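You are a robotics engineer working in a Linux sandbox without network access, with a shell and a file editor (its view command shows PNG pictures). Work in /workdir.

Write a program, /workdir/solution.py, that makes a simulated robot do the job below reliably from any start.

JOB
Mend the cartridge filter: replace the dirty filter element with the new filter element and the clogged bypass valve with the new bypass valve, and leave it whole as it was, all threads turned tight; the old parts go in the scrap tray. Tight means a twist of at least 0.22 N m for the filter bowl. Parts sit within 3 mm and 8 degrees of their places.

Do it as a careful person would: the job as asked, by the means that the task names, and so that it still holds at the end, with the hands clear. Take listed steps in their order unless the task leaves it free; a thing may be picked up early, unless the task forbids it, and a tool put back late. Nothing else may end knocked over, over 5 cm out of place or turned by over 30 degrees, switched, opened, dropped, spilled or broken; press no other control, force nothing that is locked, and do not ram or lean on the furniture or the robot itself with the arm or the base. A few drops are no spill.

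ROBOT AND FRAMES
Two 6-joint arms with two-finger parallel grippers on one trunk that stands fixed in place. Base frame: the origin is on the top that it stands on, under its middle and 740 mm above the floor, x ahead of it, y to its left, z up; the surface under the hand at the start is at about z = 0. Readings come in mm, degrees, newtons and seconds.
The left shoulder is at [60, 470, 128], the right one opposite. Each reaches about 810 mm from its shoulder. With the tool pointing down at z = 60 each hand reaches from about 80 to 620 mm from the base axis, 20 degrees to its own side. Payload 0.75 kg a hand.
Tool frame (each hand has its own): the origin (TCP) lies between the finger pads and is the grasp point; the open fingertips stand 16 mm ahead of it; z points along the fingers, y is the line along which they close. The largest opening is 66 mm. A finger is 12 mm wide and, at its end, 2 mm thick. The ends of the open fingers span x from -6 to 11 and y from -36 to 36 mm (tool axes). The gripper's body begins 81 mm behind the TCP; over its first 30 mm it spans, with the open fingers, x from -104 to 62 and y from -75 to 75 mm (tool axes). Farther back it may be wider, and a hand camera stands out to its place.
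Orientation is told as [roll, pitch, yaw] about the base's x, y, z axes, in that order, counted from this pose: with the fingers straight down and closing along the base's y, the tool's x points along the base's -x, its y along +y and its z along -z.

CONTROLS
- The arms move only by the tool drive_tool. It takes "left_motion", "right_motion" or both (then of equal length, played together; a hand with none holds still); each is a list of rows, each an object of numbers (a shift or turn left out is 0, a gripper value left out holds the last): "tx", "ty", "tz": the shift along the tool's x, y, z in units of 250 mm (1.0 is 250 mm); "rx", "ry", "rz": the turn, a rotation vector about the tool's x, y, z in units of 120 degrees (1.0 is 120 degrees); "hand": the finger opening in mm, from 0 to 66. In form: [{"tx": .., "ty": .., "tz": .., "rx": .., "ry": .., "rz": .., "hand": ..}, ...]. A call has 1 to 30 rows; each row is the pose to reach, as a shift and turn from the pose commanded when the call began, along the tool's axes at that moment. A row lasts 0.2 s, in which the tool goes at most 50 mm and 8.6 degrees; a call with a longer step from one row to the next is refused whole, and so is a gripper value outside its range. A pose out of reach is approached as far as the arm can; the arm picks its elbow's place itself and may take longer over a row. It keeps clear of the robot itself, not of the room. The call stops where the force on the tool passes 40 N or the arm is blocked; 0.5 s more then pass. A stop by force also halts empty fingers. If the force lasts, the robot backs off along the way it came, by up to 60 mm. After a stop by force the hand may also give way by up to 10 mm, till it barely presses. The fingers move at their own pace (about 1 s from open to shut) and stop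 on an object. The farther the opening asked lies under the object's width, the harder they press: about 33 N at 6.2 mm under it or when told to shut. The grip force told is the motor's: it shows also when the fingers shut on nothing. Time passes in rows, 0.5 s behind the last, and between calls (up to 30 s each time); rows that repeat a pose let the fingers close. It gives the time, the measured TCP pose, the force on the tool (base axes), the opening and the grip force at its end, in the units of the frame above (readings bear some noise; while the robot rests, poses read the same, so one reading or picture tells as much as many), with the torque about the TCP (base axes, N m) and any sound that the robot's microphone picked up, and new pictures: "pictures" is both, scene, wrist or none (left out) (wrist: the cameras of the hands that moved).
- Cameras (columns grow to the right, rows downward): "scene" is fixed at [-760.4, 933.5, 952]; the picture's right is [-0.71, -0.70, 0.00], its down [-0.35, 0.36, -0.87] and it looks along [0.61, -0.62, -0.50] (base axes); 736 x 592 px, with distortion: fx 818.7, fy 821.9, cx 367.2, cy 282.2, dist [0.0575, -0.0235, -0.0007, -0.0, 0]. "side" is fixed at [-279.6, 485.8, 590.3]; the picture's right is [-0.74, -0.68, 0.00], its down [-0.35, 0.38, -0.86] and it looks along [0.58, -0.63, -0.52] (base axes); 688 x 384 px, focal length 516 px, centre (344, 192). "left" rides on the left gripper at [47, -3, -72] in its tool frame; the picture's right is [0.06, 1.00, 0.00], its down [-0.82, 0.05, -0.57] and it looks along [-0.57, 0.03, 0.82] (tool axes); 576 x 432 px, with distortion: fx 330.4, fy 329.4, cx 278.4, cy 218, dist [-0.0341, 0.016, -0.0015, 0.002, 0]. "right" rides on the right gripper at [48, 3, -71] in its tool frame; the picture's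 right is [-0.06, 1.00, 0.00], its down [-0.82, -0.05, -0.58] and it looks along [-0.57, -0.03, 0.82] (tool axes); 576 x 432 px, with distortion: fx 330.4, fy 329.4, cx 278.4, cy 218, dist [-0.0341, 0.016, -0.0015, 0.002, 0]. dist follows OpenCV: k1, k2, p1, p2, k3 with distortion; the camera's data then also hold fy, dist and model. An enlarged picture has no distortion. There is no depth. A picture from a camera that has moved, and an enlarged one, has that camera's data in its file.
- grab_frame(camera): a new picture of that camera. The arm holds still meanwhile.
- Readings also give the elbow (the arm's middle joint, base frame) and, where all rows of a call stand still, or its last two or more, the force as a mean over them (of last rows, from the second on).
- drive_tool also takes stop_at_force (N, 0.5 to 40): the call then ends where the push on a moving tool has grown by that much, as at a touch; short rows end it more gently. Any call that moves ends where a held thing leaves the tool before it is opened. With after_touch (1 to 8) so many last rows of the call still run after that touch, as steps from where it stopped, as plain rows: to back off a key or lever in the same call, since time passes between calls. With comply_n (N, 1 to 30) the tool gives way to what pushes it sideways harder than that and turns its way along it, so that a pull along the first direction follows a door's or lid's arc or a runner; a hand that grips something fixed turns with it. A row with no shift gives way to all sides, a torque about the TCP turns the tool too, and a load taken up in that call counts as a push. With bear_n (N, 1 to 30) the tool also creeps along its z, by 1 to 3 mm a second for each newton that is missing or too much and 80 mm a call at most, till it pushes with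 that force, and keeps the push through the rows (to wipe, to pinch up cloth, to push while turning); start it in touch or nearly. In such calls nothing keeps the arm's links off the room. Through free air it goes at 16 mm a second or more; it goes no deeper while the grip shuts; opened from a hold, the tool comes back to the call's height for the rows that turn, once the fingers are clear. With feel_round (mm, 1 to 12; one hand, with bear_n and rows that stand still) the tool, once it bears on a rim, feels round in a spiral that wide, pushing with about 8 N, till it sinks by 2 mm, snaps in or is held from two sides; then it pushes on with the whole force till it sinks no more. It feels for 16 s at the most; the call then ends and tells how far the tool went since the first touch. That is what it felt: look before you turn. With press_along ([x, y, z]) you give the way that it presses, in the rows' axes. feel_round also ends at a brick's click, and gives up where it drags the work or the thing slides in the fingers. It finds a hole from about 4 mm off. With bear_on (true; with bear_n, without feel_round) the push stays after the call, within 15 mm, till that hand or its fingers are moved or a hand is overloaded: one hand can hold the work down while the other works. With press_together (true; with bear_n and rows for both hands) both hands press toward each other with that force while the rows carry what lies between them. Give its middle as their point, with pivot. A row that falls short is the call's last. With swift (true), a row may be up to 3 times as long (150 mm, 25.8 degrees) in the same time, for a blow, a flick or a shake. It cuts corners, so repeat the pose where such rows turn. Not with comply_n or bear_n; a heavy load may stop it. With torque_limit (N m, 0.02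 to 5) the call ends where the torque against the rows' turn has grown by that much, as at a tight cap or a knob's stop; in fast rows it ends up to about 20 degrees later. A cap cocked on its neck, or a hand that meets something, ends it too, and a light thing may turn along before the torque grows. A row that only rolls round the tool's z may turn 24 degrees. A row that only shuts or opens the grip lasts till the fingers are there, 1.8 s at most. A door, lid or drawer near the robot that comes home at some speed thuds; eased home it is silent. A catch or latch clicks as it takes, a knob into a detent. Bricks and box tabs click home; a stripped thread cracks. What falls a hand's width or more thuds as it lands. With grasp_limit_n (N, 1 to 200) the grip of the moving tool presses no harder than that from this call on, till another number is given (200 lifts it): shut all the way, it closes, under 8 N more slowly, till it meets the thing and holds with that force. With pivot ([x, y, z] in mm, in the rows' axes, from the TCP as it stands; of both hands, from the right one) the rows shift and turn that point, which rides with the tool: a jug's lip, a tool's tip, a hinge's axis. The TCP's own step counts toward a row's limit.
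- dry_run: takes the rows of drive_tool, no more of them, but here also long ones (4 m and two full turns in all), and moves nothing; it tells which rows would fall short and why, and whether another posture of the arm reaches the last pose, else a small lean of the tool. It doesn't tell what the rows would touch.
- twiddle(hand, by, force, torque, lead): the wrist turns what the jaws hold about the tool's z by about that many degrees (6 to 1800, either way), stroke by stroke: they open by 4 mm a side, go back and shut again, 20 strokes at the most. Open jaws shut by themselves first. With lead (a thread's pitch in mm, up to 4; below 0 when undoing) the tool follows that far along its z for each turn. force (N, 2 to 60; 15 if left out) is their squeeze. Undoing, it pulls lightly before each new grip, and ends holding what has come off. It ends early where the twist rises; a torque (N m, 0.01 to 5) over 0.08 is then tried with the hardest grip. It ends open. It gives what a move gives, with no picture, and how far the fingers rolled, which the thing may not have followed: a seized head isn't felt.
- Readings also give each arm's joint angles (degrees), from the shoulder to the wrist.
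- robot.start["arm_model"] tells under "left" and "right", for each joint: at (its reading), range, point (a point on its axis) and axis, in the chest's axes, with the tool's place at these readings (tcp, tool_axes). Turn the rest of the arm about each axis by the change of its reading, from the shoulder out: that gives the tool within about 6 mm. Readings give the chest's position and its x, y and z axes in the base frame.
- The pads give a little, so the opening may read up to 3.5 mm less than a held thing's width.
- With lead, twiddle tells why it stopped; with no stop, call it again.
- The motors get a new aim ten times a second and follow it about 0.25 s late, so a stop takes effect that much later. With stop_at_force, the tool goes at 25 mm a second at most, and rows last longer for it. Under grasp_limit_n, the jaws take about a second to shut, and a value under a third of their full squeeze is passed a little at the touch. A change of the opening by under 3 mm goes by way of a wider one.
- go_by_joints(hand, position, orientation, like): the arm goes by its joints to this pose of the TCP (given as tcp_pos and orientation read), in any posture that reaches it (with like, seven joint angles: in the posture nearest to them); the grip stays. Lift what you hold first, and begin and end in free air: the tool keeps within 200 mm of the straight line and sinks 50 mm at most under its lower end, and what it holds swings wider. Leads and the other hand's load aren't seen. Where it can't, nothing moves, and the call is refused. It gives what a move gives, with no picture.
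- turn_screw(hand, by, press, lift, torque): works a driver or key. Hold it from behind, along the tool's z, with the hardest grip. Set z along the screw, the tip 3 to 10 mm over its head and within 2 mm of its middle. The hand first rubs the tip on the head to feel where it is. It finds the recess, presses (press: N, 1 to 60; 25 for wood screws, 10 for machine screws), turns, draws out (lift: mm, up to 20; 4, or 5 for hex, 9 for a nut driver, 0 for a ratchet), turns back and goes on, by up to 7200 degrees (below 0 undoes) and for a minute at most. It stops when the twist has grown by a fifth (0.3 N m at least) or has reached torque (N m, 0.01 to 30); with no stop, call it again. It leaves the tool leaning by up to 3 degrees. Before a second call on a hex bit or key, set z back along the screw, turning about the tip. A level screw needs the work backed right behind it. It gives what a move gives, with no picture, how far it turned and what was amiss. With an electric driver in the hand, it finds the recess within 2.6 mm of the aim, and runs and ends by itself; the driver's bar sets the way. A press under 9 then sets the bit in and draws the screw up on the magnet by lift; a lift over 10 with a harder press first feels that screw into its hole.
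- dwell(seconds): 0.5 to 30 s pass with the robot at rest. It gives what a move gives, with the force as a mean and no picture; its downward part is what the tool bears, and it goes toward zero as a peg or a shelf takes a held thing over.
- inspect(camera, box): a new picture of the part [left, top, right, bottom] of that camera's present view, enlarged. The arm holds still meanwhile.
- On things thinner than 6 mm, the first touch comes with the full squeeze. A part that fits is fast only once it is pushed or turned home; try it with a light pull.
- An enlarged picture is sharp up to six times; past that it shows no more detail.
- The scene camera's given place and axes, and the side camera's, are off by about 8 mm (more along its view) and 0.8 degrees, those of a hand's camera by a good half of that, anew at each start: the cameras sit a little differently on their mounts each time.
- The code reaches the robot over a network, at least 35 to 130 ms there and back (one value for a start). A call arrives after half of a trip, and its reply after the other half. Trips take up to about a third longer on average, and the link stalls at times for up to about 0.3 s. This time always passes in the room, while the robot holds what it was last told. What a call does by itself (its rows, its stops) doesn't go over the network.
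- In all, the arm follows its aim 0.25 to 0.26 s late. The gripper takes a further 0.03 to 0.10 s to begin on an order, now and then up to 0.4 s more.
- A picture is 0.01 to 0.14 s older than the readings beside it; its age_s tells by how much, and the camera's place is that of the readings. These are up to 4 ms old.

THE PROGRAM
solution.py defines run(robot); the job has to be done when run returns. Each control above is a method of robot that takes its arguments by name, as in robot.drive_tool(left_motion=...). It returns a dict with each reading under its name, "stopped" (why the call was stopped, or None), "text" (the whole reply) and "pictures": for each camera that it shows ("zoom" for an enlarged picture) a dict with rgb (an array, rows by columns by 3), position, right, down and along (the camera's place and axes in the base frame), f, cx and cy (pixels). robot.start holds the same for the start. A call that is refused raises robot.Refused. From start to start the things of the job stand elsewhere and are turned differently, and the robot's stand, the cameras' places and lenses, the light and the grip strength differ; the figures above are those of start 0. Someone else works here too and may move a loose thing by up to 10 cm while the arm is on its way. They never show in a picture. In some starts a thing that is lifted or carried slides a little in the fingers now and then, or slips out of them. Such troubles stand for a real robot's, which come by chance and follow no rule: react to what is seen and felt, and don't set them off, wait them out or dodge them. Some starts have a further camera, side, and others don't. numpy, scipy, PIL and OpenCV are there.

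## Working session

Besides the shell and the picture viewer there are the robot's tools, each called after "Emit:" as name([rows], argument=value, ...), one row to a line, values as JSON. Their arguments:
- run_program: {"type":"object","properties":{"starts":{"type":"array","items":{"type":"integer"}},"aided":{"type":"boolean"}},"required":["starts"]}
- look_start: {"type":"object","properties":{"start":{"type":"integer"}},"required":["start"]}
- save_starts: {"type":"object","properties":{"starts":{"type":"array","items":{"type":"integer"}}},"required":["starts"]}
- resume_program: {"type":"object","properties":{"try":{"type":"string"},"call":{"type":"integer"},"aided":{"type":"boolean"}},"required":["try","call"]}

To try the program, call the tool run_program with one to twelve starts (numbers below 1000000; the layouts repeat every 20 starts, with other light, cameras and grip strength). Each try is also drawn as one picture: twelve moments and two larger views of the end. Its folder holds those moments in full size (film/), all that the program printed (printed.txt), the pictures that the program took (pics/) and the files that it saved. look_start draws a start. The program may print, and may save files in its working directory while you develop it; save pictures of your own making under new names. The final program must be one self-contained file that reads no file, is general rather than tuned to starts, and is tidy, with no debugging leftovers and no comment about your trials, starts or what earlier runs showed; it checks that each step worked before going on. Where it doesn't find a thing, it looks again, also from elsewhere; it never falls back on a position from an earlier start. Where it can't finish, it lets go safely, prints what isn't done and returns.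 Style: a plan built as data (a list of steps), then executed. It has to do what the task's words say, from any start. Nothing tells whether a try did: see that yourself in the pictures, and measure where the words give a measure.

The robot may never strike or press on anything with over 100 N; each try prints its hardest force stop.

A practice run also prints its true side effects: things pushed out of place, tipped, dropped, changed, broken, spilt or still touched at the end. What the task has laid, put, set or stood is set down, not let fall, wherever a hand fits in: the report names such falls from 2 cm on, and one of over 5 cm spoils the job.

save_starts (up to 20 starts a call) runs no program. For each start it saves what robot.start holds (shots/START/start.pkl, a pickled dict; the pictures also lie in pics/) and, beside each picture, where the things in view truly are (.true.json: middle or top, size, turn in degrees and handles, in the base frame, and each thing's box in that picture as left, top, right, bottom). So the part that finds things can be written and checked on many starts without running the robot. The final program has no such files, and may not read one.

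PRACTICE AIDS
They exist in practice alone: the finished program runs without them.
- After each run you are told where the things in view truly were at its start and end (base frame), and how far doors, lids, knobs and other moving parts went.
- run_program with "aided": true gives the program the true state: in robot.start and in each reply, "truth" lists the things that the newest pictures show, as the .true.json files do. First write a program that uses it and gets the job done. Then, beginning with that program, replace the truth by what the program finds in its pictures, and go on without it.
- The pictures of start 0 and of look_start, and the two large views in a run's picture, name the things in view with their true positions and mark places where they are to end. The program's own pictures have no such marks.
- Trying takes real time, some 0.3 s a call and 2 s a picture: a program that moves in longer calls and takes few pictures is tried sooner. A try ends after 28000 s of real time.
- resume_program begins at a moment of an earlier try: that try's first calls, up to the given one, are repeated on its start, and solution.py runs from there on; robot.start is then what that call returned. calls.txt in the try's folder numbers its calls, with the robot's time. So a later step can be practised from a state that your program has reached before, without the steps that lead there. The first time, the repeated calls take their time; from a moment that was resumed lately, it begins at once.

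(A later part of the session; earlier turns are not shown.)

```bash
                for attitude in attitudes]

    def holds(self, work, thing):
        if not self.name:
            return thing.pose[2, 3] < 20 and tilt_of(thing.pose) < 10 * DEG and not IN_TRAY.holds(work, thing)
        container = work.things[self.name]
        corners = carry(inverse(container.pose) @ thing.pose, thing.shape.corners)
        inside = np.all(abs(corners[:, :2]) < container.shape.corners[:, :2].max(0))
        return inside and corners[:, 2].min() < self.level + 4


SEATS = {ELEMENT: Seat(BLOCK_TOP, (52,), 45), VALVE: Seat(77, (15,), 30),
         BOWL: Seat(BLOCK_TOP + THREAD_PITCH * THREAD_TURNS, (82, 59, 9), 0)}
IN_FILTER = "its seat"
IN_TRAY = Surface(4, SCRAP_TRAY)
ON_BENCH = Surface(0)


# ---------------------------------------------------------------------------
# Handling the parts
# ---------------------------------------------------------------------------

BACKED_OFF = shift(-55 * Z)
GUARDED = {"stop_at_force": 25}


class Mechanic(Workplace):
    def grasps(self, shape, frame, obstacles, steepest=180):
        """For each (arm, grip) that can take or leave a part at this pose: the least cost, and the hand's pose."""
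        heading = np.arctan2(frame[1, 2], frame[0, 2])
        level = pose(spin(Z * heading) @ spin(Y * tilt_of(frame)), carry(frame, shape.middle))
        flips = [pose(spin(Y * np.pi * k)) for k in range(1 + shape.reversible)]
        sides = [level @ flip @ pose(spin(Z * k * 30 * DEG), -shape.middle) for flip in flips for k in range(12)]
        result = {}
        for grip, side in itertools.product([grip for grip in shape.grips if abs(grip[0]) <= steepest], sides):
            tool, points = side @ grip_pose(grip), hand_points(opening_for(grip))
            slant = angle_between(tool[:3, 2], -Z)
            arms = [arm for arm in self.arms if slant < 65 * DEG and arm.reaches(tool)
                    and arm.reaches(tool @ BACKED_OFF) and arm.reaches(shift(50 * Z) @ tool)]
            if not arms:
                continue
            room = np.min([obstacles.room(tool @ shift(-back * Z), points) for back in (0, 25, 55)], 0)
            for arm in arms if room.min() > 0 else ():
                q = arm.model.joints(tool)
                cost = ((slant / (30 * DEG)) ** 2 + 1.5 / room.min() + 8 / room[points[:, 2] < -20].min()
                        + (30 * DEG / q[2]) ** 2 + 0.1 * abs(q[5]) + self.chance.uniform(0, 0.1))
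                if cost < result.get((arm, grip), (np.inf,))[0]:
                    result[arm, grip] = cost, tool
        return result

    def next_leg(self, thing, goal):
        """The first leg of the cheapest way to the goal, with stops on the bench to change hand or grip.

        Gives the arm, the grip, the hand's poses at both ends, and the goal or stop at which the leg ends.
        """
        shape, obstacles = thing.shape, self.obstacles(thing)
        starts = {(self.arm, self.load.grip): (0, None)} if self.load else self.grasps(shape, thing.pose, obstacles)
        onward = {}

        def offer(grasps, extra, where):
            for key, (cost, tool) in grasps.items():
                if cost + extra < onward.get(key, (np.inf,))[0]:
                    onward[key] = cost + extra, tool, where

        def cheapest(grasps):
            return min(((cost + onward[key][0], key) for key, (cost, _) in grasps.items() if key in onward),
                       key=lambda choice: choice[0], default=(np.inf, None))
        for cost, frame in goal.placements(self, thing, obstacles):
            offer(self.grasps(shape, frame, obstacles, goal.steepest_grip), cost, goal)
        for lying, good_enough in ((False, 12), (True, 30)):
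            if starts and cheapest(starts)[0] > good_enough:
                stops = [(cost, self.grasps(shape, frame, obstacles))
                         for cost, frame in ON_BENCH.placements(self, thing, obstacles, lying)]
                for cost, grasps in stops * 2:
                    offer(grasps, cheapest(grasps)[0] + cost + 6, ON_BENCH)
        key = cheapest(starts)[1]
        if key is None:
            raise Trouble(f"no hand can take the {thing.name} from where it is to where it has to go")
        return (*key, starts[key][1], *onward[key][1:])

    def pinch(self, thing, grip):
        """Shut the fingers on a part; on the bowl's hexagon, turn until they lie on two flats."""
        arm = self.arm
        arm.grip(0)
        if thing.shape is BOWL and grip[0] == 0:
            turn = 30 * DEG - np.arccos(min(1.0, (arm.gap + 0.9) / 40))
            for angle in (turn, -2 * turn):
                if 35.5 < arm.gap < 41:
                    arm.grip(opening_for(grip))
                    arm.roll(-angle * np.sign(arm.q[5] + angle - turn) if abs(arm.q[5]) > 90 * DEG else angle)
                    arm.grip(0)
        if not -4 < arm.gap - grip[2] < 4.5:
            raise Trouble(f"the fingers missed the {thing.name}")

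    def let_go(self, opening):
        self.load = None
        self.arm.grip(opening)
        self.arm.move(self.arm.tool @ BACKED_OFF, stride=10, touching=True)

    def draw_out(self):
        """Lift the load: straight off the filter if it sits there, else off the ground."""
        arm, load = self.arm, self.load
        tool, foot = load.origin, load.hold[:3, 3]
        middle = carry(tool @ load.hold, load.thing.shape.middle)
        for rise in SEATS[load.thing.shape].stations[::-1] if length(middle[:2]) < 15 else (25,):
            higher = arm.raised(tool, rise + 3, foot)
            if higher is None:
                raise Trouble(f"the {arm.side} arm can't lift the {load.thing.name}")
            arm.go(higher, stride=8, touching=True)

    def pick(self, thing, views, arm, grip, tool):
        self.travel(arm, tool @ BACKED_OFF)
        view, others, before = self.snap(), self.bodies(thing), thing.pose
        score, frame = refine(thing, [*views, view], before, others)
        seen = likeness(thing, view, frame, others)
        if seen is not None and seen < 0.4:
            raise Trouble(f"the {thing.name} has moved")
        thing.pose = self.settled(thing, [*views, view], frame, before)
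        tool = thing.pose @ inverse(before) @ tool
        arm.go(tool @ shift(-33 * Z), hand=opening_for(grip))
        arm.settle(tool @ shift(-33 * Z), across=1.2, height=2)
        try:
            arm.go(tool, stride=5, touching=True, **GUARDED)
            arm.settle(tool)
            self.pinch(thing, grip)
        except Trouble:
            self.let_go(max(opening_for(grip), min(OPEN, arm.gap + 10)))
            raise
        hold = inverse(grip_pose(grip))
        miss = carry(inverse(arm.tool), thing.middle) - carry(hold, thing.shape.middle)
        self.load = Load(thing, grip, shift(miss * (1, 0, 1)) @ hold, arm.tool)
        self.draw_out()

    def check_hold(self):
        """See that the load is still there, and how it has slid in the fingers."""
        load, view = self.load, self.snap()
        thing, tool, others = load.thing, self.arm.tool, self.bodies(load.thing)
        if self.arm.gap < load.grip[2] - 6:
            raise Trouble(f"the {thing.name} slipped out of the fingers")
        slides = np.array([shift(slide) for slide in lattice((8, 1), (0, 1), (15, 1.5))])
        doubt = spread((2, 0.3, 2), (0.3, 3, 0.01))
        fits = [fit_edges([view], thing.shape.solids, thing.pose, doubt, others)]
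        if fits[0].matched < 0.75:
            for turn in turned_about(PINCH, lattice((0, 1), (30, 6), (0, 1)) * DEG):
                trials = tool @ slides @ turn @ load.hold
                start = best_trial(view, thing.shape.solids, tool @ turn @ load.hold, trials, others)
                fits.append(fit_edges([view], thing.shape.solids, start, doubt, others))
        best = max(fits, key=lambda fit: fit.matched + 0.08 * (fit is fits[0]))
        if best.matched > 0.5:
            load.hold = inverse(tool) @ best.pose

    def check_spot(self, thing, frame, where):
        """Look whether the place meant for a part is still free, or its container still there."""
        if where is ON_BENCH:
            middle, radius = carry(frame, thing.shape.middle) * (1, 1, 0), thing.shape.corners[:, 0].max() + 5
            view = self.look_at(middle, 60)
            probes = middle + lattice((radius, 3), (radius, 3), (0, 1))
            probes = probes[(np.linalg.norm(probes - middle, axis=1) < radius) & view.sees(probes, self.bodies(), 4)]
            if np.sum(~view.shows("bench", "yellow")[view.pixels_of(probes)]) > 40:
                self.bench.doubt(middle, radius)
                raise Trouble(f"something lies where the {thing.name} was to stand")
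        elif where is IN_TRAY:
            self.locate(self.things[where.name])

    def hover(self, frame, height):
        """Carry the load to above a pose. Gives the hand's pose that would put it there."""
        arm, load = self.arm, self.load
        above = arm.raised(frame @ inverse(load.hold), height, load.hold[:3, 3])
        if above is None:
            raise Trouble(f"the {arm.side} arm can't reach there with the {load.thing.name}")
        self.travel(arm, above)
        self.check_hold()
        return frame @ inverse(load.hold)

    def set_down(self, frame, where):
        arm, load = self.arm, self.load
        tool = self.hover(frame, 45)
        if where.name:
            container = self.things[where.name]
            fit = fit_edges([arm.view], container.shape.solids, container.pose, spread(2, 1), self.bodies(container))
            if fit.count > 40 and fit.matched < 0.35:
                raise Trouble(f"the {where.name} has moved")
        arm.go(shift(9 * Z) @ tool, stride=5, touching=True, **GUARDED)
        arm.move(shift(-3.5 * Z) @ tool, stride=3, touching=True, **GUARDED)
        if arm.tool[2, 3] > tool[2, 3] + 6:
            raise Trouble(f"something is in the way under the {load.thing.name}")
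        load.thing.pose = shift((arm.tool[:3, 3] - tool[:3, 3]) * (1, 1, 0)) @ frame
        self.let_go(opening_for(load.grip))

    def insert(self, frame, seat):
        """Lower the load into its seat, and feel round for the opening where it catches."""
        arm, load = self.arm, self.load
        tool = self.hover(frame, seat.stations[0] + 12)
        for rise in seat.stations:
            station = arm.raised(tool, rise, load.hold[:3, 3], most=12)
            if station is None:
                raise Trouble(f"the {load.thing.name} has turned too far in the fingers")
            arm.go(station, stride=5, touching=True, **GUARDED)
            arm.settle(station, height=2)
        for rise in [r for r in (seat.stations[-1] - 10, seat.stations[-1] - 18, 8) if 2 < r < rise - 9] + [-3]:
            arm.move(shift(rise * Z) @ tool, stride=3, touching=True, **GUARDED)
            if arm.tool[2, 3] - tool[2, 3] > max(rise, 0) + 3.5:
                down = (arm.tool[:3, :3].T @ -Z).round(4).tolist()
                arm.drive([arm.aim] * 3, bear_n=6, feel_round=7, press_along=down)
                if arm.tool[2, 3] - tool[2, 3] < 3.5:
                    break
                if arm.tool[2, 3] - tool[2, 3] > max(rise, 0) + 5:
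                    arm.go(shift(seat.stations[-1] * Z) @ tool, stride=5, touching=True)
                    load.origin = tool
                    self.draw_out()
                    raise Trouble(f"the {load.thing.name} doesn't go into its seat")
        load.thing.pose = frame
        self.let_go(opening_for(load.grip))

    def bring(self, name, goal, only_ready=False):
        """Take a part to its goal and see that it is there; or only to where one more leg gets it there."""
        thing = self.things[name]
        goal = SEATS[thing.shape] if goal is IN_FILTER else goal
        for _ in range(6):
            if not self.load:
                views = self.locate(thing)
                if goal.holds(self, thing):
                    return
            arm, grip, start, end, where = self.next_leg(thing, goal)
            if only_ready and where is goal:
                return
            frame = end @ inverse(grip_pose(grip))
            self.check_spot(thing, frame, where)
            if where is IN_TRAY:
                arm, grip, start, end, where = self.next_leg(thing, goal)
                frame = end @ inverse(grip_pose(grip))
            if not self.load:
                self.pick(thing, views, arm, grip, start)
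            (self.insert if isinstance(where, Seat) else self.set_down)(frame, where)
        raise Trouble(f"the {name} doesn't stay where it is put")

    def make_ready(self, name):
        self.bring(name, IN_FILTER, only_ready=True)

    def reach_hexagon(self):
        """Look at the bowl on the filter, and bring the handier arm over it."""
        bowl = self.things[FILTER_BOWL]
        views = self.locate(bowl)
        grasps = self.grasps(BOWL, shift(Z * bowl.pose[2, 3]), self.obstacles(bowl), steepest=0)
        if not grasps or length(bowl.middle[:2]) > 4:
            raise Trouble("the filter bowl isn't on its thread within reach")
        (arm, _), (_, tool) = min(grasps.items(), key=lambda item: item[1][0])
        self.travel(arm, tool @ BACKED_OFF)
        self.snap()
        return views

    def stroke(self, way, rise, **options):
        """Wind the wrist back, take the hexagon at this height on the thread, and turn it. Gives angle and stop."""
        arm = self.arm

        def on_axis(above):
            return pose(plumb(arm.tool)[:3, :3], Z * (BLOCK_TOP + rise + grip_pose(HEXAGON)[2, 3] + above))
        if arm.gap < 45:
            arm.grip(opening_for(HEXAGON))
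        arm.go(on_axis(5), stride=5, hand=opening_for(HEXAGON), **GUARDED)
        arm.roll(np.round((-way * 100 * DEG - arm.q[5]) / (60 * DEG)) * 60 * DEG)
        tool = on_axis(0)
        arm.settle(tool, across=1)
        self.pinch(self.things[FILTER_BOWL], HEXAGON)
        arm.move(on_axis(-way), touching=True)
        before = arm.q[5]
        stopped = arm.roll(way * 155 * DEG - before, **options)
        return abs(arm.q[5] - before), stopped

    def unscrew(self):
        """Undo the bowl until a light pull lifts it, and draw it off."""
        bowl, head = self.things[FILTER_BOWL], self.things[FILTER_HEAD]
        if head.shape is FILTER:
            head.shape, bowl.pose = HEAD, shift(Z * BLOCK_TOP)
        self.reach_hexagon()
        arm, turns = self.arm, (bowl.pose[2, 3] - BLOCK_TOP) / THREAD_PITCH
        for _ in range(9):
            turns += self.stroke(-1, min(turns, THREAD_TURNS) * THREAD_PITCH)[0] / (2 * np.pi)
            if turns > THREAD_TURNS + 0.2:
                tool = arm.tool
                arm.move(shift(12 * Z) @ tool, stride=3, touching=True, stop_at_force=20)
                if arm.tool[2, 3] > tool[2, 3] + 4.5:
                    break
                arm.move(tool, stride=3, touching=True)
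        else:
            raise Trouble("the filter bowl doesn't come off its thread")
        hold = pose(POINTING_DOWN, Z * (tool[2, 3] - SEATS[BOWL].level))
        self.load = Load(bowl, HEXAGON, hold, pose(plumb(tool)[:3, :3], Z * tool[2, 3]))
        for name in (OLD_ELEMENT, OLD_VALVE):
            self.things[name].pose = shift(Z * SEATS[self.things[name].shape].level)

    def tighten(self):
        """Screw the bowl down until the twist is well over the least asked, and see that it has closed."""
        bowl = self.things[FILTER_BOWL]
        self.reach_hexagon()
        arm, rise, free_twist = self.arm, bowl.pose[2, 3] - BLOCK_TOP, []
        for _ in range(8):
            angle, stopped = self.stroke(1, max(rise, 0), step=8 * DEG, torque_limit=0.15)
            rise -= angle / (2 * np.pi) * THREAD_PITCH
            twist = arm.read("moment")[2] - np.median(free_twist or [0.05])
            if stopped or twist > 0.15:
                break
            free_twist.append(arm.read("moment")[2])
        if arm.q[5] > 110 * DEG:
            arm.grip(opening_for(HEXAGON))
            arm.roll(-60 * DEG)
            self.pinch(bowl, HEXAGON)
        for _ in range(18):
            arm.roll(2.5 * DEG, step=1.3 * DEG)
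            twist = arm.read("moment")[2] - np.median(free_twist or [0.05])
            if twist > TIGHT:
                break
        self.let_go(opening_for(HEXAGON))
        bowl.pose = shift(Z * BLOCK_TOP)
        _, bowl.pose = refine(bowl, self.locate(bowl), bowl.pose, self.bodies(bowl))
        if twist < TIGHT or length(bowl.pose[:3, 3] - Z * BLOCK_TOP) > 2.5:
            raise Trouble("the filter bowl isn't screwed down tight")

    def recover(self):
        """After trouble: note a load that is gone, and open a hand that has none."""
        arm, load = self.arm, self.load
        if load and arm.gap < load.grip[2] - 6:
            thing = load.thing
            below = carry(arm.tool @ load.hold, thing.shape.middle) * (1, 1, 0)
            seated = length(below) < 8
            level = SEATS[thing.shape].level if seated else heights_of(self.bodies(thing))[cells_of(below)]
            thing.pose, self.load = thing.shape.resting(below + Z * level), None
        elif not load and arm.read("grip_force") > 5 and arm.gap > 5:
            self.let_go(min(OPEN, arm.gap + 15))

    def stand_clear(self):
        """Set down what is still held, and take the hand away."""
        if self.load:
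            _, grip, _, end, _ = self.next_leg(self.load.thing, ON_BENCH)
            self.set_down(end @ inverse(grip_pose(grip)), ON_BENCH)
        self.travel(self.arm, self.arm.rest)


EOF
cat > src/80_job.py <<'EOF'
# ---------------------------------------------------------------------------
# The job
# ---------------------------------------------------------------------------

PLAN = [
    ("find the filter", Mechanic.find_filter),
    ("find the scrap tray and the new parts", Mechanic.survey, (SCRAP_TRAY, NEW_ELEMENT, NEW_VALVE), (PARTS_RACK,)),
    ("put the new bypass valve within reach", Mechanic.make_ready, NEW_VALVE),
    ("put the new filter element within reach", Mechanic.make_ready, NEW_ELEMENT),
    ("unscrew the filter bowl", Mechanic.unscrew),
    ("stand the filter bowl on the bench", Mechanic.bring, FILTER_BOWL, ON_BENCH),
    ("put the clogged bypass valve in the scrap tray", Mechanic.bring, OLD_VALVE, IN_TRAY),
    ("put the dirty filter element in the scrap tray", Mechanic.bring, OLD_ELEMENT, IN_TRAY),
    ("fit the new filter element", Mechanic.bring, NEW_ELEMENT, IN_FILTER),
    ("fit the new bypass valve", Mechanic.bring, NEW_VALVE, IN_FILTER),
    ("put the filter bowl back", Mechanic.bring, FILTER_BOWL, IN_FILTER),
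    ("screw the filter bowl tight", Mechanic.tighten),
]
ATTEMPTS = 6


def attempt(mechanic, action, *arguments):
    """Do one step, trying again after trouble. Gives the last trouble, or None if it worked."""
    last = None
    for _ in range(ATTEMPTS):
        try:
            mechanic.recover()
            action(mechanic, *arguments)
            return None
        except Trouble as trouble:
            last = trouble
    return last


def run(robot):
    mechanic = Mechanic(robot)
    for number, (_, *step) in enumerate(PLAN):
        trouble = attempt(mechanic, *step)
        if trouble:
            print(f"Stopped: {trouble}. Not done: {'; '.join(words for words, *_ in PLAN[number:])}.")
            break
    trouble = attempt(mechanic, Mechanic.stand_clear)
    if trouble:
        print(f"The hands are not clear: {trouble}.")
EOF
python3 - <<'EOF'
s=open('/workdir/src/20_shapes.py').read()
s=s.replace("BLOCK_TOP = 26.0\n","BLOCK_TOP = 26.0\nTHREAD_PITCH, THREAD_TURNS = 2.5, 3\nTIGHT = 0.33  # N m; the job asks for 0.22\nHEXAGON = (0, 97.5, 36)\n")
s=s.replace("[(0, 97.5, 36), (30","[HEXAGON, (30")
s=s.replace("def hand_points(gap):","@lru_cache(maxsize=None)\ndef hand_points(gap):")
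s=s.replace("        self.round = bool(grips)\n","        self.round, self.lying = bool(grips), max(tilt % 180 for tilt in rests)\n")
s=s.rstrip()+'''

FILTER_HEAD, FILTER_BOWL, SCRAP_TRAY, PARTS_RACK = "filter head", "filter bowl", "scrap tray", "parts rack"
OLD_ELEMENT, OLD_VALVE = "dirty filter element", "clogged bypass valve"
NEW_ELEMENT, NEW_VALVE = "new filter element", "new bypass valve"
THINGS = {
    FILTER_HEAD: (FILTER, ("red", "pale", "grey", "black")),
    FILTER_BOWL: (BOWL, ("grey", "black", "amber")),
    SCRAP_TRAY: (TRAY, ("orange",)),
    PARTS_RACK: (RACK, ("grey", "black")),
    OLD_ELEMENT: (ELEMENT, ("black", "grey", "brown")),
    OLD_VALVE: (VALVE, ("brown", "black")),
    NEW_ELEMENT: (ELEMENT, ("amber", "grey", "black")),
    NEW_VALVE: (VALVE, ("green",)),
}


'''
open('/workdir/src/20_shapes.py','w').write(s)
s=open('/workdir/src/10_geometry.py').read().replace("import cached_property","import cached_property, lru_cache");open('/workdir/src/10_geometry.py','w').write(s)
s=open('/workdir/src/40_arm.py').read()
s=s.replace("self.bench_tones, self.fingers_found = [], False","self.bench_tones = []").replace("self.fingers_found = True","self.model.knows_fingers = True")
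s=s.replace("        self.sightings = []\n","        self.sightings, self.knows_fingers = [], False\n")
s=s.replace('''        view.pose = self.model.camera(q, self.model.values)
        view.blockers = [(finger_shape(self.gap), self.model.tool(q))]
''','''        self.place_view(view, q)
''')
s=s.replace('''    def picture(self):''','''    def place_view(self, view, q, gap=None):
        view.pose = self.model.camera(q, self.model.values)
        view.blockers = [(finger_shape(gap or self.gap), self.model.tool(q))]

    def picture(self):''')
s=s.replace("turns = np.linspace(0, angle, int(np.ceil(abs(angle) / step)) + 1)[1:]","turns = np.linspace(0, angle, int(abs(angle) / step) + 2)[1:]")
open('/workdir/src/40_arm.py','w').write(s)
s=open('/workdir/src/20_shapes.py').read().replace("def finger_shape(gap):","@lru_cache(maxsize=None)\ndef finger_shape(gap):");open('/workdir/src/20_shapes.py','w').write(s)
s=open('/workdir/src/70_work.py').read()
s=s.replace('''        for _ in range(6):
            if not self.load:
                views''','''        if self.load and self.arm.tool[2, 3] < self.load.origin[2, 3] + 20 and length((self.arm.tool - self.load.origin)[:2, 3]) < 10:
            self.draw_out()
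        for _ in range(6):
            if not self.load:
                views''')
open('/workdir/src/70_work.py','w').write(s)
EOF
cat > exp/hooks.py <<'EOF'
# ---- dev hooks ----
_M=[None]
def _true(m,name):
    if 'truth' not in m.arm.link.robot.start: return None
    if not hasattr(m,'_B'): m._B=next(np.array(t['centre'])*[1,1,0] for t in m.arm.link.robot.start['truth'] if t['name']=='filter bowl')
    for t in m.arm.link.reading.get('truth',[]):
        if t['name']==name and 'centre' in t: return np.array(t['centre'])-m._B,t['tilt']
def _cmp(m,th,f=None):
    f=th.pose if f is None else f
    if f is None: return 'None'
    c=carry(f,th.shape.middle);t=_true(m,th.name)
    return f'{c} tilt {tilt_of(f)/DEG:.0f}'+(f' ERR {c-t[0]} truetilt {t[1]}' if t else '')
def _wrap(cls,name,before=None,after=None):
    g=isinstance(cls,dict);f=cls[name] if g else getattr(cls,name)
    def w(*a,**k):
        if before: before(*a,**k)
        r=f(*a,**k)
        if after: after(r,*a,**k)
        return r
    cls.__setitem__(name,w) if g else setattr(cls,name,w)
_ti=Trouble.__init__
def _tr(s,*a): _ti(s,*a);dbg('TROUBLE',str(a[0])[:110],[f.name for f in traceback.extract_stack()[-8:-1] if f.name!='w'])
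Trouble.__init__=_tr
_sc=[]
_wrap(globals(),'refine',None,lambda r,*a:_sc.append(round(float(r[0]),2)))
_lk=[]
_wrap(globals(),'likeness',None,lambda r,*a:_lk.append(r))
def _ex(r,m,th,*a,**k): dbg('examine',th.name,m.arm.side,bool(r),_sc[:1],'best',max(_sc,default=0),_cmp(m,th))
_wrap(Workplace,'examine',lambda *a,**k:_sc.clear(),_ex)
_wrap(Workplace,'search',None,lambda r,m,th,*a:dbg('  search',th.name,[f'{s:.2f} {carry(f,th.shape.middle).round()} {tilt_of(f)/DEG:.0f}' for s,f in r[:2]]))
_wrap(Mechanic,'next_leg',None,lambda r,m,th,g:dbg('leg',th.name,r[0].side,r[1][0],r[2] is not None and ps(r[2]),'->',ps(r[3]),type(r[4]).__name__,r[4].level))
_wrap(Mechanic,'pinch',None,lambda r,m,th,g:dbg('  pinch',ps(m.arm.tool),m.arm.gap,'seen',_lk[-1],m.arm.read('wrist_force')))
def _h0(m): m._h=m.load.hold
_wrap(Mechanic,'check_hold',_h0,lambda r,m:dbg('  hold',offset(m._h,m.load.hold)/[1,1,1,DEG,DEG,DEG],_cmp(m,m.load.thing,m.arm.tool@m.load.hold),'was',_cmp(m,m.load.thing,m.arm.tool@m._h).split('ERR')[-1]))
_wrap(Mechanic,'let_go',lambda m,o:dbg('  let_go',ps(m.arm.tool),m.arm.read('wrist_force'),'Mz',float(m.arm.read('moment')[2]),m.arm.gap))
_T0=_time.time()
def _at(m,act,*a): _M[0]=m;dbg('STEP',act.__name__,a[:1],'t',m.arm.link.reading['time'],'real',round(_time.time()-_T0))
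_wrap(globals(),'attempt',_at)
_run=run
def run(robot):
    try: _run(Rec(robot))
    except Exception: dbg(traceback.format_exc()[-1500:]);print('CRASH')
    finally:
        if not globals().get('REPLAY'):
            dump();m=_M[0];cv2.imwrite('map.png',np.sqrt(m.obstacles().heights.clip(0,250)*260).astype(np.uint8)[::-1,::-1])
EOF
cat > mk.sh <<'EOF'
#!/bin/bash
cat src/*.py exp/dev.py exp/hooks.py "$@" > solution.py; python3 -c "
import ast;ast.parse(open('solution.py').read())"
EOF
./mk.sh; cd /tmp && python3 -c "
import time;t=time.time();exec(open('/workdir/solution.py').read());print(time.time()-t)"
```

```text
1.2203621864318848
```

Emit:
run_program(starts=[0], aided=true)

```text
start 0: the program ran to its end; ended at 203 s after 60 calls; force stops 0; side effects: none; picture: runs/014_start0/film.png
truly, at the start (base frame, mm): new filter element middle [409.0, 33.0, 31.0], turned 11.0 degrees; new bypass valve middle [205.0, -206.0, 15.0], turned 15.0 degrees; filter bowl middle [315.0, 38.0, 78.0], turned -90.0 degrees; scrap tray top [325.0, 183.0, 4.0], turned -90.0 degrees; tall wing nut middle [254.0, 316.0, 62.0], turned -90.0 degrees; scrap tray middle [325.0, 183.0, 15.0], turned -90.0 degrees; pushrod middle [326.0, 311.0, 39.0], turned -90.0 degrees; pushrod middle [326.0, 351.0, 39.0], turned -90.0 degrees; oil filler cap middle [254.0, 371.0, 30.0], turned -90.0 degrees; long-shafted drive gear middle [322.0, -271.0, 39.0], turned -90.0 degrees; pushrod middle [326.0, 391.0, 39.0], turned -90.0 degrees; bronze bush middle [258.0, -271.0, 15.0], turned -90.0 degrees; tall wing nut middle [254.0, 426.0, 62.0], turned -90.0 degrees; pushrod middle [326.0, 431.0, 39.0], turned -90.0 degrees; black idler gear middle [322.0,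 -343.0, 31.0], turned -90.0 degrees; bronze bush middle [258.0, -343.0, 15.0], turned -90.0 degrees
truly, at the end (base frame, mm): new filter element middle [409.0, 33.0, 31.0], turned 11.0 degrees; new bypass valve middle [205.0, -206.0, 15.0], turned 15.0 degrees; filter bowl middle [315.0, 38.0, 78.0], turned -90.0 degrees; scrap tray top [325.0, 183.0, 4.0], turned -90.0 degrees; tall wing nut middle [254.0, 426.0, 62.0], turned -90.0 degrees; tall wing nut middle [254.0, 316.0, 62.0], turned -90.0 degrees; pushrod middle [326.0, 431.0, 39.0], turned -90.0 degrees; pushrod middle [326.0, 391.0, 39.0], turned -90.0 degrees; oil filler cap middle [254.0, 371.0, 30.0], turned -90.0 degrees; pushrod middle [326.0, 351.0, 39.0], turned -90.0 degrees; pushrod middle [326.0, 311.0, 39.0], turned -90.0 degrees; bronze bush middle [258.0, -343.0, 15.0], turned -90.0 degrees; black idler gear middle [322.0, -343.0, 31.0], turned -90.0 degrees; clear rocker cover middle [450.0, 418.0, 43.0], turned -90.0 degrees; long-shafted drive gear middle [322.0, -271.0, 39.0], turned -90.0 degrees; bronze bush middle [258.0, -271.0, 15.0], turned -90.0 degrees
solution.py:910: RuntimeWarning: overflow encountered in multiply
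  return CELL * cv2.distanceTransform(mask.astype(np.uint8), cv2.DIST_L2, 5)
Stopped: no hand gets a view of that place. Not done: put the new bypass valve within reach; put the new filter element within reach; unscrew the filter bowl; stand the filter bowl on the bench; put the clogged bypass valve in the scrap tray; put the dirty filter element in the scrap tray; fit the new filter element; fit the new bypass valve; put the filter bowl back; screw the filter bowl tight.
```

```bash
cd /workdir && d=$(ls -d runs/* | tail -1); cat $d/dbg.txt | sed 's/  */ /g' | cut -c1-220
```

```text
[0] STEP find_filter () t 0.0 real 0
[6] search filter head ['0.96 [322. 46. 65.] 1', '0.26 [527. -47. 67.] 1']
[35] STEP survey (('scrap tray', 'new filter element', 'new bypass valve'),) t 107.7 real 112
[53] search scrap tray ['0.96 [ 10. 144. 13.] 2', '0.23 [ 86. 145. 14.] 1']
[53] search parts rack ['0.98 [ -10. -135. 15.] 1', '0.39 [ -10. -352. 14.] 3']
[53] search new filter element ['0.96 [94. -5. 31.] 0', '0.96 [94. -5. 31.] 0']
[53] search new bypass valve ['0.82 [-109. -244. 16.] 2', '0.41 [-114. -243. 15.] 83']
[53] STEP make_ready ('new bypass valve',) t 140.6 real 175
[58] search new bypass valve ['0.71 [ 113. -648. 19.] 59', '0.65 [-110. -244. 16.] 1']
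[58] TROUBLE no hand gets a view of that place ['bring', 'locate', 'examine', 'examine', 'look_at']
[58] TROUBLE no hand gets a view of that place ['attempt', 'make_ready', 'bring', 'locate', 'examine', 'look_at']
[58] TROUBLE no hand gets a view of that place ['attempt', 'make_ready', 'bring', 'locate', 'examine', 'look_at']
[58] TROUBLE no hand gets a view of that place ['attempt', 'make_ready', 'bring', 'locate', 'examine', 'look_at']
[58] TROUBLE no hand gets a view of that place ['attempt', 'make_ready', 'bring', 'locate', 'examine', 'look_at']
[58] TROUBLE no hand gets a view of that place ['attempt', 'make_ready', 'bring', 'locate', 'examine', 'look_at']
[58] STEP stand_clear () t 181.0 real 215
```

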